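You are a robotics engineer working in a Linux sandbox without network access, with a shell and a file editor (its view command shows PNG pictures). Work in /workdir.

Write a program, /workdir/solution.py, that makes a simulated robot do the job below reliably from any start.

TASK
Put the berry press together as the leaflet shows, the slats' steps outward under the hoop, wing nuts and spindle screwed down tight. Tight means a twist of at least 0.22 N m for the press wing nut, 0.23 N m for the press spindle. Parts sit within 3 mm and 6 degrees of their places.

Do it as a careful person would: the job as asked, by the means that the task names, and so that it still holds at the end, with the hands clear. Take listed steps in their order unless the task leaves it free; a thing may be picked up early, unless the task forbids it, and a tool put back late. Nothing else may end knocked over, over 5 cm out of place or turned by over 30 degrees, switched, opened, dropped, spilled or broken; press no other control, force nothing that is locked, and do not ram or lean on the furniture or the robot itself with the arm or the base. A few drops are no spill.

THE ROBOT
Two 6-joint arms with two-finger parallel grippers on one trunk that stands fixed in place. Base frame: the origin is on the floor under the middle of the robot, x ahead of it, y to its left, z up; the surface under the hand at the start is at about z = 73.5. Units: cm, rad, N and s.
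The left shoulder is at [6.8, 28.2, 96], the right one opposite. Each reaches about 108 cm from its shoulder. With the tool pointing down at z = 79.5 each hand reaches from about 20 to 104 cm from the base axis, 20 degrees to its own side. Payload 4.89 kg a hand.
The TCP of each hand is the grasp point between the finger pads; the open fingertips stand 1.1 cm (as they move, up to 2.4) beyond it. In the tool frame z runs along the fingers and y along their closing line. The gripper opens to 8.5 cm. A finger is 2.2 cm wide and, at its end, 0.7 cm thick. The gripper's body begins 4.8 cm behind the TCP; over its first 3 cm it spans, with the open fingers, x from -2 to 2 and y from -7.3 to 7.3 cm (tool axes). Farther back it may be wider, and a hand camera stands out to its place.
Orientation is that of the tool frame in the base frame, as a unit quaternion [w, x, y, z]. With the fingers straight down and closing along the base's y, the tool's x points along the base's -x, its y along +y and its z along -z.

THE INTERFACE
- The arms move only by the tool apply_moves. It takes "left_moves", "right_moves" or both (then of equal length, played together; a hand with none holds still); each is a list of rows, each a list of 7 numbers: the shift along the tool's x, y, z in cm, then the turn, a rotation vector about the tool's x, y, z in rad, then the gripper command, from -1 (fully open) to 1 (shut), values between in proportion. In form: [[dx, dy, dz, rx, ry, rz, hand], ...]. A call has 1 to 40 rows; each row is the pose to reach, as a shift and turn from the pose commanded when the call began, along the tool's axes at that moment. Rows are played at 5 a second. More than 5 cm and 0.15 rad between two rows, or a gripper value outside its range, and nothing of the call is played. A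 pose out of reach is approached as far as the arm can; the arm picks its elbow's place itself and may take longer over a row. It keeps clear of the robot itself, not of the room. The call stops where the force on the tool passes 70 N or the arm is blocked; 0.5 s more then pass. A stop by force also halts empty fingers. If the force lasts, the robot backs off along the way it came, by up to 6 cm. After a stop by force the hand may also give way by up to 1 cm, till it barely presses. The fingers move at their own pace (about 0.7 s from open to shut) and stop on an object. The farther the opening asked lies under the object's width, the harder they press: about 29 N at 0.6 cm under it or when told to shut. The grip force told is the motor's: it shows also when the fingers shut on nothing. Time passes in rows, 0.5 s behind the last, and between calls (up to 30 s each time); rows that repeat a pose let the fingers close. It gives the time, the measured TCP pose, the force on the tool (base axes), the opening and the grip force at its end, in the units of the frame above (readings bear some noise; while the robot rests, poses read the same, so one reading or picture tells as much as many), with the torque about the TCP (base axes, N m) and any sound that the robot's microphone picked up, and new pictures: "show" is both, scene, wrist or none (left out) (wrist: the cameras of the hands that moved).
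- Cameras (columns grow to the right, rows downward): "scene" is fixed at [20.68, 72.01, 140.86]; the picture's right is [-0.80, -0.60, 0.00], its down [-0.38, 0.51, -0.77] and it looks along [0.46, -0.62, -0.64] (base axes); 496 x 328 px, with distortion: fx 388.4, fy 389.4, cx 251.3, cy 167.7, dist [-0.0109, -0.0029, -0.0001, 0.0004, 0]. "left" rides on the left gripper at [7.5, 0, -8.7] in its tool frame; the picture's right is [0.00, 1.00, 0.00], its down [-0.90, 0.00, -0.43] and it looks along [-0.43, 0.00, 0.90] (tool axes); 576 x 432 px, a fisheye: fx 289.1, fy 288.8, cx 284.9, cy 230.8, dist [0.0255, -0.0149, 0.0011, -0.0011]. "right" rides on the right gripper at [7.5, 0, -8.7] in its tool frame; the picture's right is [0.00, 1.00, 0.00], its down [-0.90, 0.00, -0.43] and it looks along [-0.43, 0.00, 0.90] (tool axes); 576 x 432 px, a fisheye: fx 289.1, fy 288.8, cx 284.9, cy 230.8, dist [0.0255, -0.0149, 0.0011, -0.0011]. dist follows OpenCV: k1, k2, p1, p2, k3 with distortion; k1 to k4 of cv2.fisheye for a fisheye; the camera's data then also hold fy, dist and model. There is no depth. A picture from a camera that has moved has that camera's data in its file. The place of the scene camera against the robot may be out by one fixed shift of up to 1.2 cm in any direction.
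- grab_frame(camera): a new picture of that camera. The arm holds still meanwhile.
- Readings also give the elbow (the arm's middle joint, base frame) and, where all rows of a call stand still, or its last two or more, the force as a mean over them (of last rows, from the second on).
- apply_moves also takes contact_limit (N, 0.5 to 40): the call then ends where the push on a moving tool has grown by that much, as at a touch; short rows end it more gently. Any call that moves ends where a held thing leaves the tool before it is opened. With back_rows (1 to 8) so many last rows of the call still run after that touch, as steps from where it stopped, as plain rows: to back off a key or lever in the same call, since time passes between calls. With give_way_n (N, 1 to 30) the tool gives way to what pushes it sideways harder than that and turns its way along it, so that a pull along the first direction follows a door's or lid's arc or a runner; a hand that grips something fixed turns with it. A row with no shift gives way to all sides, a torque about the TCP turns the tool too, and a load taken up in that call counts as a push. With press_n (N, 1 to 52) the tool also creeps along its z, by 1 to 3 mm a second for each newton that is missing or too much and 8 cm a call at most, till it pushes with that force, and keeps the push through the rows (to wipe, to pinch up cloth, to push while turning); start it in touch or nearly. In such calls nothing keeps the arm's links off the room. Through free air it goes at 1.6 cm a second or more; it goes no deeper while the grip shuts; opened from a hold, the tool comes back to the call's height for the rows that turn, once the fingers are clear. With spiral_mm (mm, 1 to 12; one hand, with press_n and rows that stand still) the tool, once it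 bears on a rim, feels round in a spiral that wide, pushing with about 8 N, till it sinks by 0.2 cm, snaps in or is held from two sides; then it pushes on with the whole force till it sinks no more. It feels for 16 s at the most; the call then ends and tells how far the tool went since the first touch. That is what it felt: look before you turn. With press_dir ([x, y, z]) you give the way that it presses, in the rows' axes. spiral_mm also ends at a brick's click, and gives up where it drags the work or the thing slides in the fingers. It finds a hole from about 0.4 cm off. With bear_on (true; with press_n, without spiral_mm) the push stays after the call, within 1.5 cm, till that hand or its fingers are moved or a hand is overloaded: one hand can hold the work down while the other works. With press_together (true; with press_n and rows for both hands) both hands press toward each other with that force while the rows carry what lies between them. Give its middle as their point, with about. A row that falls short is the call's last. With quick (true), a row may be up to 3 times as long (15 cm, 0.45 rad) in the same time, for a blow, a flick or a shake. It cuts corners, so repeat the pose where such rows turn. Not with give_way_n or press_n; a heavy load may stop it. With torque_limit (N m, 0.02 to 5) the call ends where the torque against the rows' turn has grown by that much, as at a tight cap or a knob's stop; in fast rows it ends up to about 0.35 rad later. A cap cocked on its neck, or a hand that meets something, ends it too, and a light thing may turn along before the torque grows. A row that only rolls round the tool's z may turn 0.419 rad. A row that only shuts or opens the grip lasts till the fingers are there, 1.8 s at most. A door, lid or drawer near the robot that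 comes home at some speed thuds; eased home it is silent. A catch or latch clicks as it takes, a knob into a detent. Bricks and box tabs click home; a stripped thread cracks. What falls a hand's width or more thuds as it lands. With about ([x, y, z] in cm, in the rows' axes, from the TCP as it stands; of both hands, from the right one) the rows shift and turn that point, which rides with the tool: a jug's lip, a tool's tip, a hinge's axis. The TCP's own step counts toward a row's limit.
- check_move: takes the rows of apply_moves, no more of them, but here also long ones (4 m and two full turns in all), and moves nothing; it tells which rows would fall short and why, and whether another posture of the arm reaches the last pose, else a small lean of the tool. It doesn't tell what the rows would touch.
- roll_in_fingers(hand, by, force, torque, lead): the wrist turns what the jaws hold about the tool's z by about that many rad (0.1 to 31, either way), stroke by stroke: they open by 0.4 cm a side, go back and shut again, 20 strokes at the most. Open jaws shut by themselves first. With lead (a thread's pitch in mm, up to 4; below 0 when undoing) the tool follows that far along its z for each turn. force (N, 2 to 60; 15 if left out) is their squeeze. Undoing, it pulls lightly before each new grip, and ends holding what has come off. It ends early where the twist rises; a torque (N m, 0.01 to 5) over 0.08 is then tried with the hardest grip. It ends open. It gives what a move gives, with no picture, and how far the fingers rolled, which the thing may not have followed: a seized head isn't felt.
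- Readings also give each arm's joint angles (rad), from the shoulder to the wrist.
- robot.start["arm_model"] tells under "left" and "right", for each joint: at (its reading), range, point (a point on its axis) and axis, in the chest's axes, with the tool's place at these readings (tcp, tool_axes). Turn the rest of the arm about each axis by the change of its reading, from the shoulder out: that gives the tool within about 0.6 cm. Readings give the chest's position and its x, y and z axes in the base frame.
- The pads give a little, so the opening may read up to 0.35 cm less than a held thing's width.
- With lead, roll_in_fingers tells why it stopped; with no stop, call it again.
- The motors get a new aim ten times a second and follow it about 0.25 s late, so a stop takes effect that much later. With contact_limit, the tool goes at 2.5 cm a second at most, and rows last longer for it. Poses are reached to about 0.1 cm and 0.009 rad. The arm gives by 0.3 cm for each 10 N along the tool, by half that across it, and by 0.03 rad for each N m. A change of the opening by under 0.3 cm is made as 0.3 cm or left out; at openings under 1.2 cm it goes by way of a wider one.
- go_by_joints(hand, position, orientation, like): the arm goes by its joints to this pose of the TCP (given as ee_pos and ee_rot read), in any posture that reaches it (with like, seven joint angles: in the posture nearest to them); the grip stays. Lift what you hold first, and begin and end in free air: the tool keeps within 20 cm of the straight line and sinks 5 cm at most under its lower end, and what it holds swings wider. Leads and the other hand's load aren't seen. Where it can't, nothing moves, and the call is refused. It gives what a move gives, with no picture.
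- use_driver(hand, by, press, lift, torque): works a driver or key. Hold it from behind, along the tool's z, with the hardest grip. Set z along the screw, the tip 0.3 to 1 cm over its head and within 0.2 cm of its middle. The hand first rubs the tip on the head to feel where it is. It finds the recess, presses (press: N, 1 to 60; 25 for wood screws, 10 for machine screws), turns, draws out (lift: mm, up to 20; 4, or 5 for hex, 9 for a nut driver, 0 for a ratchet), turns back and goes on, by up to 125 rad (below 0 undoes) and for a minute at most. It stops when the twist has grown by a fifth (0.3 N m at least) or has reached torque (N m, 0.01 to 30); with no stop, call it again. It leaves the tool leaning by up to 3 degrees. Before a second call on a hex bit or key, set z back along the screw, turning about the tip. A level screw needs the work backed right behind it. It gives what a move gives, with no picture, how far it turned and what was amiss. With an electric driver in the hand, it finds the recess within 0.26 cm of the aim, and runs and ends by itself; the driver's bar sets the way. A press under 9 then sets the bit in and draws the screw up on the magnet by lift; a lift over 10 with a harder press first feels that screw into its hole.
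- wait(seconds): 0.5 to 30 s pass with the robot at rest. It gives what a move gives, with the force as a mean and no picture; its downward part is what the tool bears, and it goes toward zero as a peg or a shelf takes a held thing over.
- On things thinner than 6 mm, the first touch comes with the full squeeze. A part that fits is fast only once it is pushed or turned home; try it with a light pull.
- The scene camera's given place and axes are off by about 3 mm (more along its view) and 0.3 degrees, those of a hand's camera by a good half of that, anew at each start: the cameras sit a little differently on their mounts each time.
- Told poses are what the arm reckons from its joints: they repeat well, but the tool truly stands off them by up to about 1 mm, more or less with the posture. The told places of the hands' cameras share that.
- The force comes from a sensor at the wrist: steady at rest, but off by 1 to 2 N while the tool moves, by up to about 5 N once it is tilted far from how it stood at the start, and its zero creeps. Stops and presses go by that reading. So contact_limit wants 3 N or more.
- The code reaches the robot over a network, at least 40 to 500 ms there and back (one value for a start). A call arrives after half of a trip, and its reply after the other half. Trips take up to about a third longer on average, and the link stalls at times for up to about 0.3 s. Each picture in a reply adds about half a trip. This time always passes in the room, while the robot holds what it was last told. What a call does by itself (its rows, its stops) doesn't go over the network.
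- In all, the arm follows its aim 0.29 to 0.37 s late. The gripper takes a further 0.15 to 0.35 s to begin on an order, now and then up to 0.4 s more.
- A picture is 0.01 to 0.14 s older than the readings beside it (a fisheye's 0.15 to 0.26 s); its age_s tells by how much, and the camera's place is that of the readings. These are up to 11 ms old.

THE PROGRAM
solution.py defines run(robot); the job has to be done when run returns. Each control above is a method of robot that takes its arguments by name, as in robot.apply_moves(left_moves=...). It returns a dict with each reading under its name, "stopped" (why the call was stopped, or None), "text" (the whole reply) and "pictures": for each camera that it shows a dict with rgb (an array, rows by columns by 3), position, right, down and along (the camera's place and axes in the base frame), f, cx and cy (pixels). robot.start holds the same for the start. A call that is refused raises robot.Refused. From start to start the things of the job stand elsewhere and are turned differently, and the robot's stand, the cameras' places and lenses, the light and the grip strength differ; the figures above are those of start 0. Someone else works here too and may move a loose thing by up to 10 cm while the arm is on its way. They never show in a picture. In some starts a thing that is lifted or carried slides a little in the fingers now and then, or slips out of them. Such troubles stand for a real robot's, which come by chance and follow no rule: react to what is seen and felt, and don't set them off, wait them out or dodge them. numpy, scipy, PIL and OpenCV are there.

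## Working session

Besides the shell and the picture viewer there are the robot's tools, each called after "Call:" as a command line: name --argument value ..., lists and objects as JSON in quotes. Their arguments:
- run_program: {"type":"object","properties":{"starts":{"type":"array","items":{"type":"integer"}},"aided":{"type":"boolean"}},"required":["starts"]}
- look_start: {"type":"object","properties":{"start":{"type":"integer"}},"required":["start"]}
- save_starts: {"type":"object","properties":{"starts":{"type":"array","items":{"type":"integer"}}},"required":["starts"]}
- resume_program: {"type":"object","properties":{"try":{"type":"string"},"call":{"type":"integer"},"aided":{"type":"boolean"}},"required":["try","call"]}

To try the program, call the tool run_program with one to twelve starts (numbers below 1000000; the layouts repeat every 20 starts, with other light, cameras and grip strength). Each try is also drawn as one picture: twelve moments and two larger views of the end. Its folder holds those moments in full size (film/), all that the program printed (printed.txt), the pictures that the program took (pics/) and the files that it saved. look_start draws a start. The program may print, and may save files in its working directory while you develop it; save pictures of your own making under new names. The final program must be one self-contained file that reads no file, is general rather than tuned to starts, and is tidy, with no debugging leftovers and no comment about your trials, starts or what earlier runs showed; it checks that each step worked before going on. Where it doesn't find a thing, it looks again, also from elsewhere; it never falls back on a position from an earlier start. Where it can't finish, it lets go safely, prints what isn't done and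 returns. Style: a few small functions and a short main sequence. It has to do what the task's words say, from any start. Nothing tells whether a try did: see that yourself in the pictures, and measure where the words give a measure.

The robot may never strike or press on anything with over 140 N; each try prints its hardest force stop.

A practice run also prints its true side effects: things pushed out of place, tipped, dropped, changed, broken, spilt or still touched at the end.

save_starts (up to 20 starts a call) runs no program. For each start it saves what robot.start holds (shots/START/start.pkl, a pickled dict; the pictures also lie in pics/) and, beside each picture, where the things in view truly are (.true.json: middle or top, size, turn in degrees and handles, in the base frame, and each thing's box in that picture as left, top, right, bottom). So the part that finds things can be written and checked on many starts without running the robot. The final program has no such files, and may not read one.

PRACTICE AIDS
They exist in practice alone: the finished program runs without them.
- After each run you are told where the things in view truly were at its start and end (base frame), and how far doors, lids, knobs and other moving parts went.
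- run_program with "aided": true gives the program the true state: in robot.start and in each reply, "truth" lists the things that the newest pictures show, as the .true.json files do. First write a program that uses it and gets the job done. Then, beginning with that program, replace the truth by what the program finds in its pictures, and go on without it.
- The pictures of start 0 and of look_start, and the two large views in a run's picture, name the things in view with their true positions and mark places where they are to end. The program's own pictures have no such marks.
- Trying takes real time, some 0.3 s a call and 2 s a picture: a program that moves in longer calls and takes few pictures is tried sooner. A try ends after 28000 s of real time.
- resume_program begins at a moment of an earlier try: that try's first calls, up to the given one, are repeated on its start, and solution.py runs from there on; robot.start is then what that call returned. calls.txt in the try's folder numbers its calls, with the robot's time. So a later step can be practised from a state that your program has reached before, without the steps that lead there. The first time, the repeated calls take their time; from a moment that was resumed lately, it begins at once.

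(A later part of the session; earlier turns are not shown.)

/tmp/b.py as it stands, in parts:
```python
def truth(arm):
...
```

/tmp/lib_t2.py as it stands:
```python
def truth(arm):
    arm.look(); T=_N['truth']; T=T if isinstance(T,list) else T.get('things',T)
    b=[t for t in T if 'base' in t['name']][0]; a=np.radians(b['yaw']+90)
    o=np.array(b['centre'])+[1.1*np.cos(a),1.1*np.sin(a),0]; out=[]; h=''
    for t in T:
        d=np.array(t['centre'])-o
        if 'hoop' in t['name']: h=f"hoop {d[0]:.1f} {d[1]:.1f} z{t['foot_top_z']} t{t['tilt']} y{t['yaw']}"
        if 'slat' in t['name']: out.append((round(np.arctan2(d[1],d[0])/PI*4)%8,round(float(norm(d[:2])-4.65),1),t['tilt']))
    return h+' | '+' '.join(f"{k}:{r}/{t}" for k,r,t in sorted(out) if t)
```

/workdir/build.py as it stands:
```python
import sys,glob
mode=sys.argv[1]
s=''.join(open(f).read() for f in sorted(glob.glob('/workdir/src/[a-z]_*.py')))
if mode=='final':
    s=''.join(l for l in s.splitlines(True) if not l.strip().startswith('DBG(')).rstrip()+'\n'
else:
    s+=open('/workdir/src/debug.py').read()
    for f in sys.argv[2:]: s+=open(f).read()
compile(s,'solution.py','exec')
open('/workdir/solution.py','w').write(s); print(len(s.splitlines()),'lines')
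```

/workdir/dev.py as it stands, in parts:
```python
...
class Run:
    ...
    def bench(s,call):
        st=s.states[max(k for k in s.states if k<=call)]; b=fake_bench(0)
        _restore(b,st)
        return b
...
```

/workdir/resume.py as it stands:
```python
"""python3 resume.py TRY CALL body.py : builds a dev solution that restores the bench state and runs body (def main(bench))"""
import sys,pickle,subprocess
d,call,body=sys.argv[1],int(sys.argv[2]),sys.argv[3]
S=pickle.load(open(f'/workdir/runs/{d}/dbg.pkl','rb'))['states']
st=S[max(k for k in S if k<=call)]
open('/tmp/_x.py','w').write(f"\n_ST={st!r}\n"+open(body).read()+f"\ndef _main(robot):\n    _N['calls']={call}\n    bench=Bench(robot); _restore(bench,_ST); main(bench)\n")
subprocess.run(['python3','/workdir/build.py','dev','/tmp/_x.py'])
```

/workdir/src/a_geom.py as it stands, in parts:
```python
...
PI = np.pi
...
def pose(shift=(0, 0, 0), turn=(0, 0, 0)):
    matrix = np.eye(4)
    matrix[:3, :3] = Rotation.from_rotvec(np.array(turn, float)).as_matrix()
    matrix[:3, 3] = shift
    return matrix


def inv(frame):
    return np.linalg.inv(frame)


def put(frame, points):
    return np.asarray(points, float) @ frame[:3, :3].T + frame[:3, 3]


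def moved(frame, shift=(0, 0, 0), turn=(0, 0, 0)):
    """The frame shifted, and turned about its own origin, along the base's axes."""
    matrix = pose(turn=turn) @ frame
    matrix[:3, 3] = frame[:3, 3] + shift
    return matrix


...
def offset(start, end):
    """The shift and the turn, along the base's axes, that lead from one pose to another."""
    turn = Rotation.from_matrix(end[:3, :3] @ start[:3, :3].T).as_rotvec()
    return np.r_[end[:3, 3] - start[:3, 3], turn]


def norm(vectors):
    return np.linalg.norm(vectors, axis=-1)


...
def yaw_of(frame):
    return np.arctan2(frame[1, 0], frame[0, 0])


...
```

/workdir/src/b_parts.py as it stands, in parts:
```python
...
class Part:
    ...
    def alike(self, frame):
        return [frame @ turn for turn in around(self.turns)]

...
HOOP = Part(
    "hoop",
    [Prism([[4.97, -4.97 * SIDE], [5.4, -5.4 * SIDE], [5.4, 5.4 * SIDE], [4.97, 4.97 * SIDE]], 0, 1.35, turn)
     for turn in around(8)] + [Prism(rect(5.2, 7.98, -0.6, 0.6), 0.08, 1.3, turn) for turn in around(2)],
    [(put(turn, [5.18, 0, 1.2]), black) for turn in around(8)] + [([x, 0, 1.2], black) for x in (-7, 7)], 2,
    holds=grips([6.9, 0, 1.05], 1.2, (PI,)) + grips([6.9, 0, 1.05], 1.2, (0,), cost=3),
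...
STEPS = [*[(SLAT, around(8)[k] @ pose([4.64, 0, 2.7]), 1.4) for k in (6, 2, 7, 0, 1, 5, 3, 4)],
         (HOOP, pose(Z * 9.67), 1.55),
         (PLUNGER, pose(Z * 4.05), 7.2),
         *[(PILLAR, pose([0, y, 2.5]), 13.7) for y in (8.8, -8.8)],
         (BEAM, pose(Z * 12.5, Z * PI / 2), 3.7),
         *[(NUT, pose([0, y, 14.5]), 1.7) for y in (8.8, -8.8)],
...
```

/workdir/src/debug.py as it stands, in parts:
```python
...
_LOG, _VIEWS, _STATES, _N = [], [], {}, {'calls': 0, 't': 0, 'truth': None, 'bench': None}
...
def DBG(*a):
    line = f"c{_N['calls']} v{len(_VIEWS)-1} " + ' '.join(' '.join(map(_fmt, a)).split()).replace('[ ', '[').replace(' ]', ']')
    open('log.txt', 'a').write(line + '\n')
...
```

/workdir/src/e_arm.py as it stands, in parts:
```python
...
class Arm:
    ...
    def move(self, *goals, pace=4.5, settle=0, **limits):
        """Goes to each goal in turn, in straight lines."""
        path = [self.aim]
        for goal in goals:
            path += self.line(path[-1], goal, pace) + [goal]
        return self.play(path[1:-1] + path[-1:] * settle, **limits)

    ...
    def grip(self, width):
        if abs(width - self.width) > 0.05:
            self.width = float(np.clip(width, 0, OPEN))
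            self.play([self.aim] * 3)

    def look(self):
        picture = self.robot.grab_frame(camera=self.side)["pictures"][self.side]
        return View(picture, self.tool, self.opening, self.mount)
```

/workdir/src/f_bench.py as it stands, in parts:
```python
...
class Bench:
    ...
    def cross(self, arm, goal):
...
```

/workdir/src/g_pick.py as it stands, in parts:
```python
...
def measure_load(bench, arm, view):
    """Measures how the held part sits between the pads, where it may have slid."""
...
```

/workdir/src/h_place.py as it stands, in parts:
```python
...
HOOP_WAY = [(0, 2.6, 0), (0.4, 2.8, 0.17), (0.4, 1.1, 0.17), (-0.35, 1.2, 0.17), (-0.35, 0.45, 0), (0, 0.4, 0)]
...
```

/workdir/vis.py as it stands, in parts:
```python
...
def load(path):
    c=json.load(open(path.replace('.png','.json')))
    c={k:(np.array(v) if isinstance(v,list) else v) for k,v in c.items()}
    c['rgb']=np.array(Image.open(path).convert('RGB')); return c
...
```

```bash
cd /workdir && cat >> /tmp/lib_t2.py <<'EOF'
def zs():
    T=_N['truth']; T=T if isinstance(T,list) else T.get('things',T)
    b=[t for t in T if 'base' in t['name']][0]
    o=np.array(b['centre'])+[1.1,0,0]
    return {round(np.arctan2(t['centre'][1]-o[1],t['centre'][0]-o[0])/PI*4)%8:round(t['centre'][2]-81.24,1) for t in T if 'slat' in t['name'] and t['centre'][2]>81.35}
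class X_:
    def __init__(s,bench):
        s.arm=[a for a in bench.arms if a.load][0]; s.L=s.arm.load.frame; s.b=bench
        s.seat=min(HOOP.alike(bench.base@STEPS[8][1]),key=lambda f:norm(offset(f,s.arm.tool@s.L))); s.f0=s.arm.force; s.m0=s.arm.moment
    def at(s,p,turn=(0,0,0)): return moved(s.seat,p,turn)@inv(s.L)
    def go(s,p,turn=(0,0,0),pace=0.1): s.arm.move(s.at(p,turn),pace=pace,settle=3)
    def rep(s,tag,t=True):
        a=s.arm
        DBG(tag,'aim',offset(s.seat,a.aim@s.L)[:3],offset(s.seat,a.tool@s.L),a.force-s.f0,a.moment-s.m0,*([truth(a),zs()] if t else []))
EOF
cat /tmp/lib_t2.py > /tmp/b.py && cat >> /tmp/b.py <<'EOF'
def main(bench):
    x=X_(bench)
    for p in ([0,0,0.7],[0.15,-0.15,0.7],[0.3,-0.3,0.7],[0,0,0.7],[0,0,0.55],[0,0,0.85],[-0.25,0.25,0.6],[-0.25,0.25,0.85],[-0.25,0.25,0.4],[0,0,0.4],[0,0,0.25],[0,0,0.1],[0,0,0.6]):
        x.go(p); x.rep('')
EOF
python3 resume.py 028_start6 319 /tmp/b.py
```

```text
1339 lines
```

Call:
resume_program --try "028_start6" --call 319 --aided true

```text
start 6: the program ran to its end; ended at 724 s after 26 calls; force stops 0; side effects: berry hoop is still touched; picture: runs/032_start6/film.png
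truly, at the start (base frame, cm): berry press base middle [56.9, 8.8, 82.5], turned -91.0 degrees; basket slat middle [58.7, 48.3, 78.6], turned 179.0 degrees; basket slat middle [58.6, 41.5, 78.6], turned 179.0 degrees; basket slat middle [58.5, 34.7, 78.6], turned 179.0 degrees; basket slat middle [58.4, 27.9, 78.6], turned 179.0 degrees; basket slat middle [66.2, 48.2, 78.6], turned 179.0 degrees; basket slat middle [66.1, 41.4, 78.6], turned 179.0 degrees; basket slat middle [66.0, 34.6, 78.6], turned 179.0 degrees; basket slat middle [65.9, 27.8, 78.6], turned 179.0 degrees; basket hoop middle [48.6, 34.3, 75.6], turned -19.0 degrees; pressing plunger middle [61.8, -9.2, 77.5], turned 160.0 degrees; press pillar middle [64.5, -23.3, 79.4], turned -91.0 degrees; press pillar middle [64.4, -30.3, 79.4], turned -91.0 degrees; press beam middle [41.6, -19.9, 76.6], turned -91.0 degrees; press wing nut middle [55.1, -23.5, 75.4], turned -121.0 degrees; press wing nut middle [47.8, -21.2, 75.4], turned 102.0 degrees
truly, at the end (base frame, cm): berry press base middle [57.0, 8.8, 82.5], turned -91.0 degrees; basket slat middle [58.1, 13.5, 81.2], turned 89.0 degrees; basket slat middle [62.7, 8.7, 81.2], turned -1.0 degrees; basket slat middle [54.7, 5.5, 81.2], turned -136.0 degrees; basket slat middle [53.4, 8.9, 81.2], turned 179.0 degrees; basket slat middle [57.9, 4.2, 81.4], turned -91.0 degrees; basket slat middle [61.3, 5.5, 81.2], turned -46.0 degrees; basket slat middle [61.4, 12.1, 81.2], turned 42.0 degrees; basket slat middle [54.8, 12.2, 81.2], turned 134.0 degrees; basket hoop middle [58.1, 8.8, 85.3], turned -91.0 degrees; pressing plunger middle [61.8, -9.2, 77.5], turned 160.0 degrees; press pillar middle [64.5, -23.3, 79.4], turned -91.0 degrees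; press pillar middle [64.4, -30.3, 79.4], turned -91.0 degrees; press beam middle [41.6, -19.9, 76.6], turned -91.0 degrees; press wing nut middle [55.1, -23.5, 75.4], turned -121.0 degrees; press wing nut middle [47.8, -21.2, 75.4], turned 102.0 degrees
```

```bash
cd /workdir && cat runs/032_start6/log.txt | cut -c1-330
```

```text
c321 v0 aim [0. 0. 0.7] [0.01 -0.05 0.7]d[-0.3 -0.3 0.2] [0. -0.3 -1.2] [0. 0.02 -0.02] hoop -0.1 0.0 z[84.6, 86.1] t0 y-91.0 | {7: 0.4}
c323 v1 aim [0.15 -0.15 0.7] [0.14 -0.18 0.69]d[-0.3 -0.3 0.2] [-0.1 0.3 -0.7] [-0.06 0.05 -0.03] hoop 0.1 -0.2 z[84.7, 86.1] t0 y-91.0 | 2:-0.0/1 3:-0.0/1 7:-0.1/1 {}
c325 v2 aim [0.3 -0.3 0.7] [0.26 -0.34 0.74]d[-0.2 -0.2 0.2] [-0.3 -0.2 0.5] [0.03 0.06 -0.02] hoop 0.2 -0.3 z[84.7, 86.1] t0 y-91.0 | 2:-0.0/2 3:-0.1/3 4:-0.0/1 {}
c327 v3 aim [0. 0. 0.7] [-0.01 -0.03 0.71]d[-0.3 0.1 0.2] [0.4 0. -0.9] [0. 0. -0.01] hoop -0.1 0.0 z[84.6, 86.1] t0 y-91.0 | {}
c329 v4 aim [0. 0. 0.55] [0. -0. 0.68]d[-0.3 0.2 0.2] [0.6 0.5 2.2] [-0.06 0.08 -0.02] hoop 0.0 0.0 z[84.6, 86.1] t0 y-91.0 | 6:-0.1/1 {}
c331 v5 aim [0. 0. 0.85] [-0. -0. 0.87]d[-0.3 0.1 0.2] [0. -0.1 -0.5] [0. 0.01 -0.02] hoop 0.0 0.0 z[84.8, 86.3] t0 y-91.0 | {6: 0.3}
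c333 v6 aim [-0.25 0.25 0.6] [-0.27 0.16 0.69]d[-0.5 0.2 0.3] [0.4 -0.3 0.7] [-0.04 0.04 0.] hoop -0.3 0.2 z[84.6, 86.1] t0 y-91.0 | 0:-0.1/2 6:-0.1/1 7:-0.2/2 {}
c335 v7 aim [-0.25 0.25 0.85] [-0.29 0.17 0.84]d[-0.2 0.1 0.2] [-0.4 -0.4 -1.4] [0.02 -0.05 -0.02] hoop -0.3 0.2 z[84.8, 86.3] t0 y-91.0 | 0:-0.1/2 6:-0.1/1 7:-0.2/2 {6: 0.2}
c337 v8 aim [-0.25 0.25 0.4] [-0.23 0.2 0.53]d[-0.3 0.2 0.2] [0.9 0.9 2.3] [-0.16 0.12 -0.03] hoop -0.3 0.2 z[84.4, 86.0] t1 y-91.0 | 0:-0.1/2 6:-0.1/1 7:-0.2/2 {}
c339 v9 aim [0. 0. 0.4] [-0.07 0.06 0.51]d[-0.1 0.5 -0.2] [-0.6 1.3 1.] [0.14 0.28 -0.22] hoop -0.1 0.1 z[84.4, 86.0] t1 y-91.0 | 6:-0.1/1 {}
c341 v10 aim [0. 0. 0.25] [0.01 0.06 0.44]d[-0.2 0.5 -0.2] [0.1 2.1 2.9] [0.04 0.24 -0.18] hoop 0.0 0.1 z[84.3, 85.9] t1 y-91.0 | 6:-0.1/2 {}
c343 v11 aim [0. 0. 0.1] [-0.02 0.06 0.4]d[-0.2 0.5 -0.2] [1.1 3.1 4.7] [0.01 0.25 -0.2] hoop -0.1 0.1 z[84.3, 85.9] t1 y-91.0 | 6:-0.1/2 {}
c345 v12 aim [0. 0. 0.6] [0.02 -0.03 0.61]d[-0.2 0.1 0.2] [-0.3 0.4 -1.] [-0.01 -0.02 -0.02] hoop 0.0 0.0 z[84.5, 86.0] t0 y-91.0 | 6:-0.1/1 {6: 0.2}
c345 v12 END real 92.81 cpu 0.43
```

```bash
cd /workdir && cat /tmp/lib_t2.py > /tmp/b.py && cat >> /tmp/b.py <<'EOF'
def main(bench):
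    x=X_(bench); arm=x.arm
    w=Z*0.15
    x.go([0,0,0.55]); x.go([0,0,0.55],w/2); x.go([0,0,0.55],w); x.rep('yawed')
    x.go([0,0,0.1],w); x.rep('low')
    x.go([0,0,1.2],w); x.rep('up')
    if zs(): return
    for d in ([0,0],[0.12,0],[-0.12,0],[0,0.12],[0,-0.12]):
        x.go([*d,2.0],w,0.3)
        stop=arm.move(x.at([*d,0.1],w),pace=0.12,contact_limit=3); x.rep(f'down {bool(stop)}')
        if stop: break
    x.go([0,0,0.1],w); x.go([0,0,0.0],w); x.rep('seat')
    for k in (0.66,0.33,0): x.go([0,0,0.0],w*k)
    x.rep('turned')
    arm.load=None
    arm.grip(arm.opening+0.85); x.rep('open')
EOF
python3 resume.py 028_start6 319 /tmp/b.py
```

```text
1351 lines
```

Call:
resume_program --try "028_start6" --call 319 --aided true

```text
start 6: the program ran to its end; ended at 707 s after 8 calls; force stops 0; side effects: berry hoop is still touched; picture: runs/033_start6/film.png
truly, at the start (base frame, cm): berry press base middle [56.9, 8.8, 82.5], turned -91.0 degrees; basket slat middle [58.7, 48.3, 78.6], turned 179.0 degrees; basket slat middle [58.6, 41.5, 78.6], turned 179.0 degrees; basket slat middle [58.5, 34.7, 78.6], turned 179.0 degrees; basket slat middle [58.4, 27.9, 78.6], turned 179.0 degrees; basket slat middle [66.2, 48.2, 78.6], turned 179.0 degrees; basket slat middle [66.1, 41.4, 78.6], turned 179.0 degrees; basket slat middle [66.0, 34.6, 78.6], turned 179.0 degrees; basket slat middle [65.9, 27.8, 78.6], turned 179.0 degrees; basket hoop middle [48.6, 34.3, 75.6], turned -19.0 degrees; pressing plunger middle [61.8, -9.2, 77.5], turned 160.0 degrees; press pillar middle [64.5, -23.3, 79.4], turned -91.0 degrees; press pillar middle [64.4, -30.3, 79.4], turned -91.0 degrees; press beam middle [41.6, -19.9, 76.6], turned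 -91.0 degrees; press wing nut middle [55.1, -23.5, 75.4], turned -121.0 degrees; press wing nut middle [47.8, -21.2, 75.4], turned 102.0 degrees
truly, at the end (base frame, cm): berry press base middle [57.0, 8.8, 82.5], turned -91.0 degrees; basket slat middle [58.1, 13.5, 81.2], turned 89.0 degrees; basket slat middle [62.7, 8.8, 81.2], turned 1.0 degrees; basket slat middle [54.7, 5.5, 81.2], turned -136.0 degrees; basket slat middle [53.4, 8.9, 81.2], turned 179.0 degrees; basket slat middle [58.0, 4.2, 81.2], turned -89.0 degrees; basket slat middle [61.3, 5.5, 82.2], turned -44.0 degrees; basket slat middle [61.4, 12.0, 81.2], turned 43.0 degrees; basket slat middle [54.9, 12.2, 81.2], turned 134.0 degrees; basket hoop middle [58.0, 8.8, 85.9], turned -82.0 degrees; pressing plunger middle [61.8, -9.2, 77.5], turned 160.0 degrees; press pillar middle [64.5, -23.3, 79.4], turned -91.0 degrees; press pillar middle [64.4, -30.3, 79.4], turned -91.0 degrees; press beam middle [41.6, -19.9, 76.6], turned -91.0 degrees; press wing nut middle [55.1, -23.5, 75.4], turned -121.0 degrees; press wing nut middle [47.8, -21.2, 75.4], turned 102.0 degrees
```

```bash
cd /workdir && cat runs/033_start6/log.txt | cut -c1-330
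```

```text
c323 v0 yawed aim [0. 0. 0.55] [-0.03 -0.07 0.59]d[-0.3 0.1 8.6] [-0.1 -1.5 0.] [-0.2 0.07 0.] hoop -0.1 0.0 z[84.5, 86.0] t0 y-82.0 | 0:-0.0/1 1:-0.0/1 2:-0.0/1 3:0.0/1 {}
c325 v1 low aim [0. 0. 0.1] [-0.04 -0.03 0.22]d[-0.1 0.3 8.5] [-0.6 0.2 1.4] [-0.02 0.19 -0.07] hoop -0.1 0.0 z[84.1, 85.7] t1 y-82.0 | 0:-0.1/1 1:-0.0/1 2:-0.0/1 7:-0.1/1 {}
c327 v2 up aim [0. 0. 1.2] [-0.04 -0.02 1.19]d[0. 0.1 8.6] [-0.6 0.2 -0.9] [-0.03 -0.02 -0.03] hoop -0.1 0.0 z[85.1, 86.6] t0 y-82.0 | 7:-0.1/1 {7: 1.0}
c327 v2 END real 47.05 cpu 0.14
```

```bash
cd /workdir && python3 - <<'EOF'
from PIL import Image
import glob
fs=sorted(glob.glob('/workdir/runs/033_start6/pics/*left.png'))
ims=[Image.open(f).crop((130,60,330,280)).resize((750,825),Image.BICUBIC).point(lambda v:255*(v/255)**0.6) for f in (fs[0],fs[-1])]
o=Image.new('RGB',(1500,825)); [o.paste(im,(750*i,0)) for i,im in enumerate(ims)]; o.save('/tmp/a.png')
EOF
```

```text
(no output)
```

View /tmp/a.png

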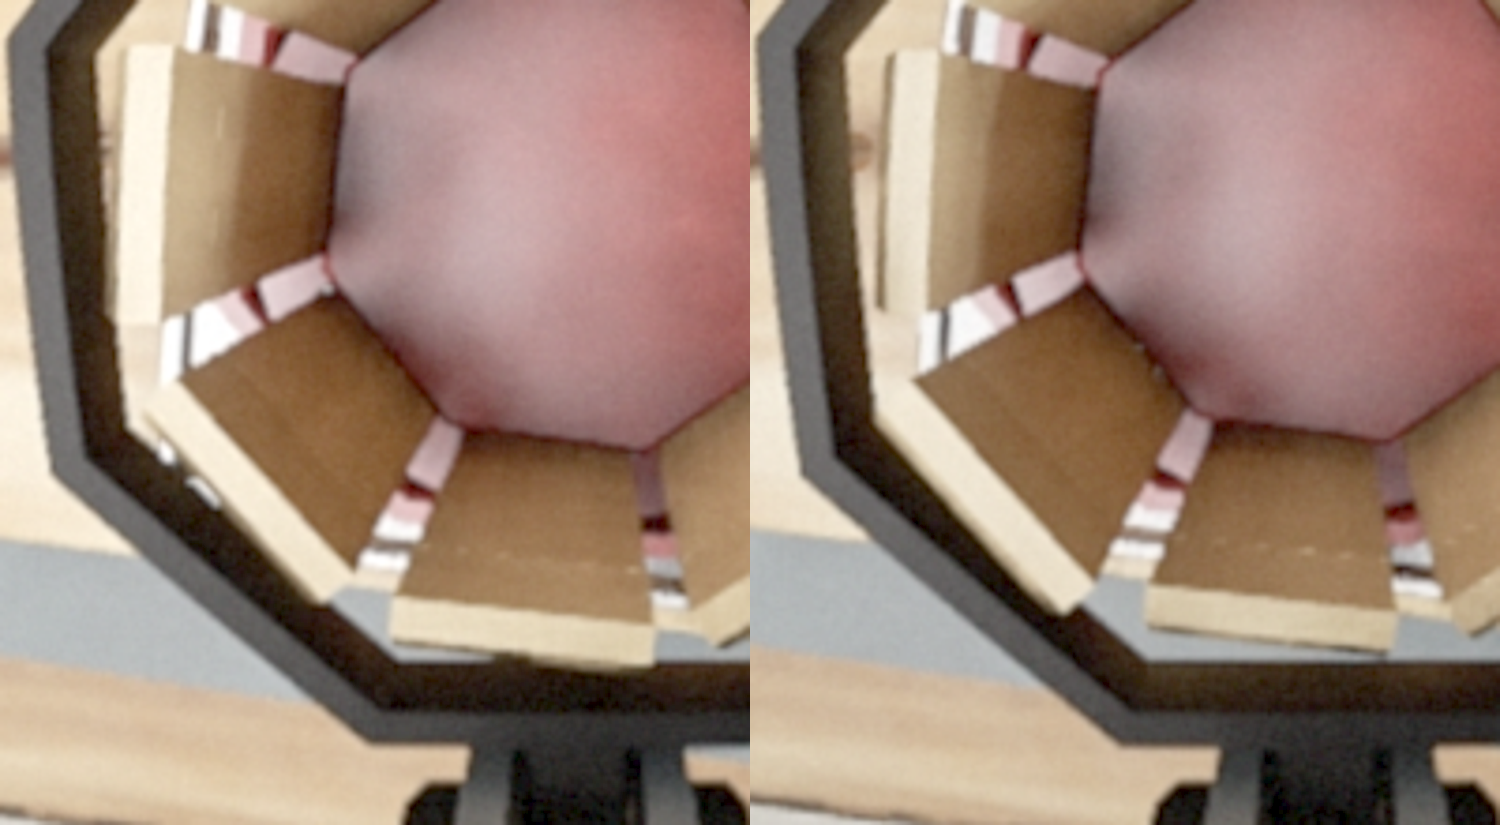

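```bash
cd /workdir && cat /tmp/lib_t2.py > /tmp/b.py && cat >> /tmp/b.py <<'EOF'
def main(bench):
    x=X_(bench); arm=x.arm; load=arm.load
    for trial,(d,e) in enumerate((([0,0],7),([-0.08,0.08],9),([0.08,0.08],7),([0.08,-0.08],9),([-0.08,-0.08],7),([0,0],9))):
        low=put(pose(turn=Z*(yaw_of(bench.base)+e*PI/8)),X)
        way=[x.at(low*s+Z*h+[*d,0],np.cross(Z,low)*t) for s,h,t in HOOP_WAY]
        if trial:
            arm.grip(0); arm.load=load
            arm.move(*way[::-1],pace=0.2); x.rep('off')
            if zs(): return
            caught = next((k for k in range(1, len(way)) if arm.move(way[k], pace=0.2, contact_limit=4)), None)
            x.rep(f'hooked {caught}',False)
            if caught and caught<4: return
            x.go([*d,0.6 if caught else 0.4])
        hs=np.linspace(offset(x.seat,arm.aim@x.L)[2],-0.05,7)[1:]
        for h,w in zip(hs,(0.1,-0.1,0.1,-0.1,0.06,0)):
            x.go([*d,h],Z*w,0.25); x.rep('  tw',False)
        x.rep('seated')
        arm.load=None
        arm.grip(arm.opening+0.85); x.rep('OPEN')
EOF
python3 resume.py 028_start6 319 /tmp/b.py
```

```text
1354 lines
```

Call:
resume_program --try "028_start6" --call 319 --aided true

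```text
start 6: the program ran to its end; ended at 910 s after 101 calls; force stops 0; side effects: none; picture: runs/034_start6/film.png
truly, at the start (base frame, cm): berry press base middle [56.9, 8.8, 82.5], turned -91.0 degrees; basket slat middle [58.7, 48.3, 78.6], turned 179.0 degrees; basket slat middle [58.6, 41.5, 78.6], turned 179.0 degrees; basket slat middle [58.5, 34.7, 78.6], turned 179.0 degrees; basket slat middle [58.4, 27.9, 78.6], turned 179.0 degrees; basket slat middle [66.2, 48.2, 78.6], turned 179.0 degrees; basket slat middle [66.1, 41.4, 78.6], turned 179.0 degrees; basket slat middle [66.0, 34.6, 78.6], turned 179.0 degrees; basket slat middle [65.9, 27.8, 78.6], turned 179.0 degrees; basket hoop middle [48.6, 34.3, 75.6], turned -19.0 degrees; pressing plunger middle [61.8, -9.2, 77.5], turned 160.0 degrees; press pillar middle [64.5, -23.3, 79.4], turned -91.0 degrees; press pillar middle [64.4, -30.3, 79.4], turned -91.0 degrees; press beam middle [41.6, -19.9, 76.6], turned -91.0 degrees; press wing nut middle [55.1, -23.5, 75.4], turned -121.0 degrees; press wing nut middle [47.8, -21.2, 75.4], turned 102.0 degrees
truly, at the end (base frame, cm): berry press base middle [56.9, 8.8, 82.5], turned -91.0 degrees; basket slat middle [58.1, 13.5, 81.2], turned 89.0 degrees; basket slat middle [62.7, 8.7, 81.2], turned -3.0 degrees; basket slat middle [54.7, 5.5, 81.2], turned -135.0 degrees; basket slat middle [53.4, 8.9, 81.2], turned 179.0 degrees; basket slat middle [58.0, 4.1, 81.2], turned -90.0 degrees; basket slat middle [61.3, 5.5, 81.3], turned -46.0 degrees; basket slat middle [61.4, 12.0, 81.2], turned 44.0 degrees; basket slat middle [54.8, 12.1, 81.2], turned 134.0 degrees; basket hoop middle [58.0, 8.8, 84.6],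 turned -90.0 degrees; pressing plunger middle [61.8, -9.3, 77.5], turned 160.0 degrees; press pillar middle [64.5, -23.3, 79.4], turned -91.0 degrees; press pillar middle [64.4, -30.3, 79.4], turned -91.0 degrees; press beam middle [41.6, -19.9, 76.6], turned -91.0 degrees; press wing nut middle [55.1, -23.5, 75.4], turned -121.0 degrees; press wing nut middle [47.8, -21.2, 75.4], turned 102.0 degrees
```

```bash
cd /workdir && cat runs/034_start6/log.txt | sed 's/^c[0-9]* v[-0-9]* //' | cut -c1-250
```

```text
tw aim [0. 0. 0.33] [-0.03 -0.01 0.34]d[-0.1 -0. 5.9] [-0.5 -1.3 0.3] [-0.01 0.06 -0.02]
tw aim [0. 0. 0.25] [0.01 -0. 0.35]d[-0. -0.1 -5.7] [0.5 0.3 1.2] [-0.09 0.03 -0.01]
tw aim [0. 0. 0.18] [-0.03 -0.02 0.18]d[-0.2 0.1 5.4] [-1.7 -0.2 0.1] [0.02 0.23 -0.18]
tw aim [0. 0. 0.1] [-0.04 -0.02 0.14]d[-0.4 -0.2 -5.7] [0.4 -0.1 0.9] [-0.15 0.05 0.02]
tw aim [0. 0. 0.03] [-0.01 -0.04 0.08]d[-0.3 0.1 3.6] [-0.3 -0.3 1.5] [-0.04 0.1 -0.02]
tw aim [0. 0. -0.05] [0.03 -0.04 0.01]d[-0.3 0. 0.3] [0.7 1.6 1.9] [-0.1 0.12 -0.04]
seated aim [0. 0. -0.05] [0.03 -0.04 0.01]d[-0.3 0. 0.3] [0.7 1.6 1.9] [-0.1 0.12 -0.04] hoop 0.0 0.0 z[83.9, 85.4] t0 y-91.0 | {}
OPEN aim [0. 0. -0.05] [0.02 -0.07 -0.11]d[-0.3 0. 0.3] [-0.2 0.4 0.8] [-0.09 0.09 -0.03] hoop 0.0 0.0 z[83.9, 85.4] t1 y-91.0 | {}
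off aim [-0.08 0.08 2.6] [-0.1 0.06 2.55]d[-0.2 -0.2 0.2] [0. -0.6 -0.5] [0.04 0.02 0.] hoop -0.1 0.1 z[86.6, 88.0] t0 y-91.0 | {}
hooked 4 aim [0.22 0.2 0.53] [0.22 0.2 0.53]d[-0.3 0.2 0.] [-0.1 -0.3 -0.6] [0.01 0.02 0.]
tw aim [-0.08 0.08 0.49] [-0.07 0. 0.51]d[0.1 -0.7 5.8] [1.4 -2.1 2.4] [-0.04 0.09 0.02]
tw aim [-0.08 0.08 0.38] [-0.06 0.04 0.36]d[0.4 -0.8 -5.6] [1.4 0.9 1.4] [-0.02 0. 0.11]
tw aim [-0.08 0.08 0.27] [-0.08 0.04 0.22]d[0.1 -0.6 5.8] [-0.1 0.4 0.3] [-0.05 0.07 -0.07]
tw aim [-0.08 0.08 0.17] [-0.04 0.05 0.15]d[0.2 -0.7 -5.5] [0.8 0. 0.2] [-0.08 0.11 0.02]
tw aim [-0.08 0.08 0.06] [-0.06 0.01 0.02]d[0.2 -0.6 3.6] [-0.3 -0.7 0.3] [-0.01 0.17 -0.06]
tw aim [-0.08 0.08 -0.05] [-0.07 0.14 -0.03]d[0.6 -0.8 -0.1] [-0.3 2.9 2.6] [0.11 0.08 -0.05]
seated aim [-0.08 0.08 -0.05] [-0.07 0.14 -0.03]d[0.6 -0.8 -0.1] [-0.3 2.9 2.6] [0.11 0.08 -0.05] hoop -0.1 0.2 z[83.9, 85.5] t1 y-91.0 | 0:-0.0/1 6:-0.1/1 7:-0.1/1 {}
OPEN aim [-0.08 0.08 -0.05] [-0.08 0.14 -0.02]d[0.6 -0.8 -0.1] [-0.3 0.3 0.5] [-0.06 0.09 -0.02] hoop -0.3 0.4 z[83.5, 85.8] t3 y-90.0 | 0:-0.1/3 5:-0.1/1 6:-0.2/3 7:-0.3/4 {}
off aim [0.08 0.08 2.6] [0.08 0.06 2.5]d[0.2 -0.6 0.] [-0.3 0.2 -0.5] [-0.04 -0.03 -0.01] hoop -0.1 0.1 z[86.4, 88.0] t1 y-91.0 | {}
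hooked 4 aim [0.45 -0.01 0.46] [0.45 -0.01 0.46]d[0.1 -0.6 -0.3] [0. 0.6 1.1] [0. 0.11 -0.06]
tw aim [0.08 0.08 0.49] [0.04 0.03 0.46]d[-0.1 -0.7 5.9] [0.2 -1. 0.7] [-0.02 0.07 0.02]
tw aim [0.08 0.08 0.38] [0.14 -0.07 0.38]d[-0. -0.7 -5.] [2.5 -0.2 2.6] [-0.01 0.11 0.1]
tw aim [0.08 0.08 0.27] [0.1 -0.03 0.26]d[-0.2 -0.8 5.9] [1.6 -1.5 0.9] [-0.02 0. -0.04]
tw aim [0.08 0.08 0.17] [0.12 -0.05 0.13]d[-0.1 -0.8 -5.2] [1.9 0. 1.3] [-0.03 0.04 0.04]
tw aim [0.08 0.08 0.06] [0.01 0.1 0.06]d[-0.2 -0.3 3.1] [-1.6 1.2 0.8] [0.08 0.26 -0.22]
tw aim [0.08 0.08 -0.05] [0.16 0.08 0.06]d[-0. -0.3 0.3] [1.6 2.1 2.5] [0.06 0.2 -0.09]
seated aim [0.08 0.08 -0.05] [0.16 0.08 0.06]d[-0. -0.3 0.3] [1.6 2.1 2.5] [0.06 0.2 -0.09] hoop 0.0 0.1 z[84.0, 85.5] t0 y-91.0 | 6:-0.1/1 {}
OPEN aim [0.08 0.08 -0.05] [0.14 0.1 0.07]d[-0. -0.2 0.3] [0.1 -0.2 0.9] [0. 0.14 -0.01] hoop -0.1 0.4 z[83.7, 85.5] t2 y-90.0 | 5:-0.1/1 6:-0.3/4 7:-0.2/2 {}
off aim [0.08 -0.08 2.6] [0.07 -0.19 2.5]d[-0. -0.7 0.3] [0. 0.1 -0.5] [-0.06 0.02 0.] hoop -0.1 -0.2 z[86.3, 87.9] t1 y-91.0 | 2:-0.0/1 {}
hooked None aim [0.08 -0.08 0.4] [0.1 -0.15 0.33]d[-0.1 -0.6 0.3] [0.7 0.3 -0.9] [0.02 0.04 -0.03]
tw aim [0.08 -0.08 0.33] [0.12 -0.13 0.29]d[-0. -0.7 5.8] [2.7 0.4 -0.5] [0.01 -0.14 -0.2]
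tw aim [0.08 -0.08 0.25] [0.08 -0.18 0.31]d[0.1 -0.2 -5.2] [-1.2 1.6 2.9] [-0.02 0.31 0.02]
tw aim [0.08 -0.08 0.17] [0.09 -0.12 0.12]d[-0.1 -0.6 5.9] [0.3 1.2 0.2] [0.09 -0.02 -0.13]
tw aim [0.08 -0.08 0.1] [0.11 -0.2 0.07]d[0.1 -0.6 -5.1] [1.8 1.2 2.2] [-0.08 0.16 0.04]
tw aim [0.08 -0.08 0.03] [0.1 -0.1 -0.05]d[-0. -0.3 3.6] [-0.1 -0.1 0.6] [0.03 0.16 -0.04]
tw aim [0.08 -0.08 -0.05] [0.11 -0.2 -0.03]d[-0. -0.5 0.8] [2.1 0. 1.] [-0.08 0.05 0.13]
seated aim [0.08 -0.08 -0.05] [0.11 -0.2 -0.03]d[-0. -0.5 0.8] [2.1 0. 1.] [-0.08 0.05 0.13] hoop 0.1 -0.2 z[83.9, 85.4] t0 y-90.0 | 2:-0.0/1 3:-0.0/1 {}
OPEN aim [0.08 -0.08 -0.05] [0.11 -0.13 -0.16]d[-0. -0.5 0.4] [0. 0.1 0.9] [-0.03 0.14 -0.02] hoop 0.1 -0.2 z[83.9, 85.3] t0 y-90.0 | 2:-0.0/1 3:-0.0/1 {}
off aim [-0.08 -0.08 2.6] [-0.08 -0.11 2.49]d[-0.3 -0.7 0.2] [-0.1 -0.2 -0.6] [-0.02 0. -0.01] hoop -0.1 -0.1 z[86.5, 88.0] t0 y-91.0 | {}
hooked 4 aim [0.22 -0.32 0.45] [0.22 -0.32 0.45]d[-0.5 -0.8 0.2] [0.2 0. -0.7] [-0.03 0.08 -0.01]
tw aim [-0.08 -0.08 0.49] [-0.04 -0.04 0.52]d[-0.1 -0.3 5.9] [0.5 -0.2 0.] [0.03 0.1 -0.02]
tw aim [-0.08 -0.08 0.38] [-0.05 -0.04 0.42]d[0.3 -0.6 -5.2] [2.3 1.9 0.7] [-0.11 0.13 0.08]
tw aim [-0.08 -0.08 0.27] [0.01 -0.12 0.26]d[-0.1 -0.6 5.9] [1. -1.1 0.9] [0.08 0.04 -0.04]
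tw aim [-0.08 -0.08 0.17] [-0.04 -0.03 0.21]d[0.1 -0.6 -5.6] [2. 0. 0.7] [-0.01 0.09 0.03]
tw aim [-0.08 -0.08 0.06] [-0.05 -0.01 0.02]d[-0. -0.6 3.5] [0.7 -0.1 -0.5] [0. 0.12 -0.02]
tw aim [-0.08 -0.08 -0.05] [0.01 -0.06 -0.]d[0.1 -0.7 0.4] [1.1 2.9 2.9] [-0.05 0.16 -0.02]
seated aim [-0.08 -0.08 -0.05] [0.01 -0.06 -0.]d[0.1 -0.7 0.4] [1.1 2.9 2.9] [-0.05 0.16 -0.02] hoop 0.0 0.0 z[83.9, 85.5] t0 y-91.0 | {}
OPEN aim [-0.08 -0.08 -0.05] [0.01 -0.04 -0.01]d[-0. -0.7 0.4] [0.5 0.2 0.2] [-0.04 0.18 0.] hoop 0.0 0.1 z[83.8, 85.5] t1 y-90.0 | 7:-0.1/1 {}
off aim [0. 0. 2.6] [0.04 0.04 2.5]d[0.1 -0.8 0.2] [0.1 0.4 -0.7] [-0.08 0.05 0.] hoop 0.0 0.1 z[86.4, 88.0] t1 y-91.0 | {}
hooked 5 aim [0.18 0.14 0.42] [0.18 0.14 0.42]d[0.1 -0.6 0.3] [1. 1.4 0.2] [-0.14 0.16 -0.02]
tw aim [0. 0. 0.49] [0.02 -0.04 0.42]d[0.2 0.1 5.4] [0.1 -0.4 -0.1] [0.09 0.08 -0.03]
tw aim [0. 0. 0.38] [0.01 -0.06 0.44]d[0.1 0.3 -5.8] [-0.7 1.9 0.8] [0.05 0.27 -0.02]
tw aim [0. 0. 0.27] [-0.01 -0.06 0.23]d[-0.2 0.1 5.4] [0.2 -0.6 -0.5] [0.02 0.21 0.03]
tw aim [0. 0. 0.17] [0.07 -0.05 0.12]d[-0.1 -0. -5.8] [0.4 0.2 -0.9] [-0.12 0.18 0.02]
tw aim [0. 0. 0.06] [0.03 0.01 -0.02]d[0.1 -0.1 3.1] [-0.2 0.3 0.3] [-0.03 0.15 -0.01]
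tw aim [0. 0. -0.05] [0.05 0.01 -0.04]d[0.3 -0.2 0.] [1.3 1.9 2.9] [0.09 0.15 0.01]
seated aim [0. 0. -0.05] [0.05 0.01 -0.04]d[0.3 -0.2 0.] [1.3 1.9 2.9] [0.09 0.15 0.01] hoop 0.0 0.0 z[83.9, 85.4] t0 y-91.0 | {}
OPEN aim [0. 0. -0.05] [0.05 0.01 -0.04]d[0.5 -0.3 0.2] [1.1 0.1 0.7] [-0.03 0.26 -0.01] hoop 0.0 0.0 z[83.9, 85.4] t1 y-90.0 | 0:0.1/1 {}
END real 521.09 cpu 1.19
```

```bash
cd /workdir && cat /tmp/lib_t2.py > /tmp/b.py && cat >> /tmp/b.py <<'EOF'
def main(bench):
    x=X_(bench); arm=x.arm; load=arm.load
    for trial,(d,e) in enumerate((([0,0],7),([-0.08,0.08],9),([0.08,0.08],7),([-0.08,-0.08],7),([0,0.1],9))):
        low=put(pose(turn=Z*(yaw_of(bench.base)+e*PI/8)),X)
        way=[x.at(low*s+Z*h+[*d,0],np.cross(Z,low)*t) for s,h,t in HOOP_WAY]
        arm.grip(0); arm.load=load
        arm.move(*way[::-1],pace=0.2,settle=3); x.f0=arm.force; x.m0=arm.moment
        measure_load(bench,arm,arm.look()); x.L=arm.load.frame
        x.rep('off')
        if zs(): return
        h=1.6; x.go([*d,h],pace=0.3); firm=0; tr=[]
        for k in range(26):
            arm.move(x.at([*d,h],Z*0.11*(-1)**k),pace=0.4,settle=3)
            F=arm.force-x.f0; tr.append(f"{h:.2f}:{F[2]:.1f}")
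            if F[2]<2.2: h-=0.15 if h>0.2 else 0.07; firm=0
            else: firm+=1
            if firm>=3 or h<-0.3: break
        DBG(*tr)
        if h>0.4: x.rep('STUCK'); return
        x.go([*d,h],pace=0.25)
        x.rep('seated')
        arm.load=None
        arm.grip(arm.opening+0.85); x.rep('OPEN')
EOF
python3 resume.py 028_start6 319 /tmp/b.py
```

```text
1358 lines
```

Call:
resume_program --try "028_start6" --call 319 --aided true

```text
start 6: the program ran to its end; ended at 1007 s after 150 calls; force stops 0; side effects: none; picture: runs/035_start6/film.png
truly, at the start (base frame, cm): berry press base middle [56.9, 8.8, 82.5], turned -91.0 degrees; basket slat middle [58.7, 48.3, 78.6], turned 179.0 degrees; basket slat middle [58.6, 41.5, 78.6], turned 179.0 degrees; basket slat middle [58.5, 34.7, 78.6], turned 179.0 degrees; basket slat middle [58.4, 27.9, 78.6], turned 179.0 degrees; basket slat middle [66.2, 48.2, 78.6], turned 179.0 degrees; basket slat middle [66.1, 41.4, 78.6], turned 179.0 degrees; basket slat middle [66.0, 34.6, 78.6], turned 179.0 degrees; basket slat middle [65.9, 27.8, 78.6], turned 179.0 degrees; basket hoop middle [48.6, 34.3, 75.6], turned -19.0 degrees; pressing plunger middle [61.8, -9.2, 77.5], turned 160.0 degrees; press pillar middle [64.5, -23.3, 79.4], turned -91.0 degrees; press pillar middle [64.4, -30.3, 79.4], turned -91.0 degrees; press beam middle [41.6, -19.9, 76.6], turned -91.0 degrees; press wing nut middle [55.1, -23.5, 75.4], turned -121.0 degrees; press wing nut middle [47.8, -21.2, 75.4], turned 102.0 degrees
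truly, at the end (base frame, cm): berry press base middle [56.9, 8.8, 82.5], turned -91.0 degrees; basket slat middle [58.1, 13.5, 81.2], turned 89.0 degrees; basket slat middle [62.7, 8.8, 81.2], turned -1.0 degrees; basket slat middle [54.7, 5.6, 81.3], turned -135.0 degrees; basket slat middle [53.4, 8.9, 81.2], turned 179.0 degrees; basket slat middle [58.0, 4.2, 81.3], turned -92.0 degrees; basket slat middle [61.2, 5.5, 81.3], turned -45.0 degrees; basket slat middle [61.4, 12.2, 81.3], turned 44.0 degrees; basket slat middle [54.8, 12.2, 81.2], turned 133.0 degrees; basket hoop middle [58.0, 9.0, 84.6], turned -91.0 degrees; pressing plunger middle [61.8, -9.2, 77.5], turned 160.0 degrees; press pillar middle [64.5, -23.3, 79.4], turned -91.0 degrees; press pillar middle [64.4, -30.3, 79.4], turned -91.0 degrees; press beam middle [41.6, -19.9, 76.6], turned -91.0 degrees; press wing nut middle [55.1, -23.5, 75.4], turned -121.0 degrees; press wing nut middle [47.8, -21.2, 75.4], turned 102.0 degrees
```

```bash
cd /workdir && cat runs/035_start6/log.txt | sed 's/^c[0-9]* v[-0-9]* //' | cut -c1-250
```

```text
slip? [0.01 -0.01 0.03]d[-0. -0.5 -0.1] 0.48
held [-0. -0.01 0.02]d[0. -0. -0.] 0.47 1.20
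off aim [0. -0.01 2.58] [-0.02 0.02 2.6]d[-0.2 -0. 0.2] [0. 0. 0.] [0. 0. 0.] hoop -0.1 0.0 z[86.6, 88.0] t0 y-91.0 | {}
1.60:0.3 1.45:0.1 1.30:0.4 1.15:-0.2 1.00:0.1 0.85:0.4 0.70:1.5 0.55:1.8 0.40:1.8 0.25:0.9 0.10:0.5 0.03:1.8 -0.04:0.7 -0.11:2.1 -0.18:4.2 -0.18:1.8 -0.25:4.7 -0.25:3.9 -0.25:5.0
seated aim [0. 0. -0.25] [0. 0.09 -0.04]d[0.2 -0. 0.1] [0.1 3.4 5.4] [0.13 0.19 -0.04] hoop 0.0 0.1 z[83.9, 85.4] t0 y-91.0 | 0:-0.0/1 {}
OPEN aim [0. 0. -0.25] [0. 0.1 -0.03]d[0.2 -0. 0.1] [0. -0.1 1.2] [0.02 0.11 0.] hoop -0.1 0.2 z[83.9, 85.4] t0 y-90.0 | 6:-0.1/1 7:-0.1/1 {}
slip? [0.04 0.01 -0.01]d[-0.1 -0.1 0.] 0.48
held [0.03 0.01 -0.]d[-0. 0. 0.] 0.48 1.20
off aim [-0.11 0.09 2.6] [-0.11 0.11 2.59]d[-0.2 -0.3 0.] [0. 0. 0.] [0. 0. 0.] hoop -0.2 0.1 z[86.5, 88.0] t0 y-91.0 | {}
1.60:-0.3 1.45:-0.1 1.30:-0.4 1.15:-0.3 1.00:0.1 0.85:0.5 0.70:3.6 0.70:-0.4 0.55:2.0 0.40:1.9 0.25:2.4 0.25:1.5 0.10:-0.1 0.03:3.1 0.03:0.9 -0.04:2.4 -0.04:-0.6 -0.11:1.1 -0.18:1.3 -0.25:3.7 -0.25:4.8 -0.25:3.7
seated aim [-0.08 0.08 -0.25] [-0.08 0.09 -0.06]d[-0.3 0.2 -0.1] [1.2 -0.1 4.3] [0. 0.26 -0.02] hoop 0.0 0.1 z[83.9, 85.4] t0 y-91.0 | {}
OPEN aim [-0.08 0.08 -0.25] [-0.09 0.09 -0.07]d[-0.3 0.1 -0.1] [0.4 0.2 0.9] [0.01 0.18 -0.01] hoop -0.1 0.1 z[83.9, 85.4] t0 y-91.0 | 7:-0.1/1 {}
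slip? [-0.01 -0. -0.03]d[-0. 0.4 -0.] 0.48
held [-0. -0. -0.02]d[0. 0. -0.] 0.47 1.20
off aim [0.08 0.08 2.62] [0.03 0.07 2.62]d[-0.1 -0.3 0.] [0. 0. 0.] [0. 0. 0.] hoop 0.1 0.1 z[86.6, 88.1] t0 y-91.0 | {}
1.60:-0.3 1.45:-0.2 1.30:0.0 1.15:-0.2 1.00:0.2 0.85:2.3 0.85:-0.1 0.70:1.6 0.55:1.4 0.40:1.9 0.25:1.9 0.10:1.7 0.03:0.8 -0.04:1.3 -0.11:1.0 -0.18:1.5 -0.25:4.9 -0.25:4.1 -0.25:4.9
seated aim [0.08 0.08 -0.25] [0.14 0.08 -0.1]d[-0.3 -0.1 0.4] [3. 1.4 4.1] [-0.09 0.18 0.04] hoop 0.2 0.1 z[83.9, 85.3] t0 y-90.0 | 4:-0.0/1 5:-0.1/1 6:-0.1/1 {}
OPEN aim [0.08 0.08 -0.25] [0.15 0.09 -0.1]d[-0.3 -0.1 0.4] [0.4 0.7 1.1] [-0.08 0.15 -0.01] hoop 0.2 0.1 z[83.9, 85.4] t0 y-90.0 | 4:-0.0/1 5:-0.1/1 6:-0.1/1 {}
slip? [0.01 0.02 -0.04]d[0. 0.2 0.1] 0.48
held [0.01 0.02 -0.03]d[-0. 0. 0.] 0.46 1.20
off aim [-0.09 -0.06 2.63] [-0.08 -0.08 2.66]d[-0.2 -0. 0.1] [0. 0. 0.] [0. 0. 0.] hoop 0.0 -0.1 z[86.6, 88.1] t0 y-91.0 | {}
1.60:0.3 1.45:0.0 1.30:0.2 1.15:-0.4 1.00:0.0 0.85:0.4 0.70:0.4 0.55:3.6 0.55:0.6 0.40:1.0 0.25:0.5 0.10:2.4 0.10:-0.3 0.03:0.3 -0.04:0.1 -0.11:1.0 -0.18:4.1 -0.18:2.8 -0.18:3.7
seated aim [-0.08 -0.08 -0.18] [-0.03 -0.02 -0.05]d[0.1 -0.3 0.] [2.8 2.1 3.3] [0.17 0.02 -0.01] hoop 0.0 0.0 z[83.9, 85.4] t0 y-91.0 | 6:0.0/1 {}
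OPEN aim [-0.08 -0.08 -0.18] [-0.02 -0.02 -0.05]d[0.1 -0.3 0.] [-0.2 -0.4 1.4] [0.07 0.09 -0.02] hoop 0.1 0.0 z[83.9, 85.3] t0 y-91.0 | {}
slip? [-0.05 -0.01 0.06]d[-0. 0.2 -0.1] 0.47
held [-0.01 -0. 0.02]d[0. -0. -0.] 0.46 1.20
off aim [0.01 0.1 2.58] [-0.04 0.11 2.63]d[-0.2 -0.1 -0.1] [0. 0. 0.] [0. 0. 0.] hoop 0.0 0.1 z[86.5, 88.0] t0 y-91.0 | {}
1.60:0.4 1.45:0.2 1.30:0.4 1.15:-0.2 1.00:0.2 0.85:0.5 0.70:1.1 0.55:0.5 0.40:2.2 0.40:0.3 0.25:2.5 0.25:1.0 0.10:1.6 0.03:1.1 -0.04:1.1 -0.11:1.8 -0.18:4.4 -0.18:2.2 -0.18:1.7 -0.25:4.4 -0.25:4.5 -0.25:3.8
seated aim [0. 0.1 -0.25] [0.03 0.07 -0.03]d[-0.2 0.3 0.] [0. -1.2 4.4] [-0.01 0.28 -0.04] hoop 0.1 0.1 z[83.8, 85.5] t1 y-91.0 | 1:0.2/1 {}
OPEN aim [0. 0.1 -0.25] [0.03 0.08 -0.03]d[-0.2 0.3 0.] [0.5 -0.1 1.5] [0.01 0.14 0.01] hoop 0.0 0.2 z[83.9, 85.4] t0 y-91.0 | 1:0.2/1 6:-0.1/1 {}
END real 659.11 cpu 2.80
```

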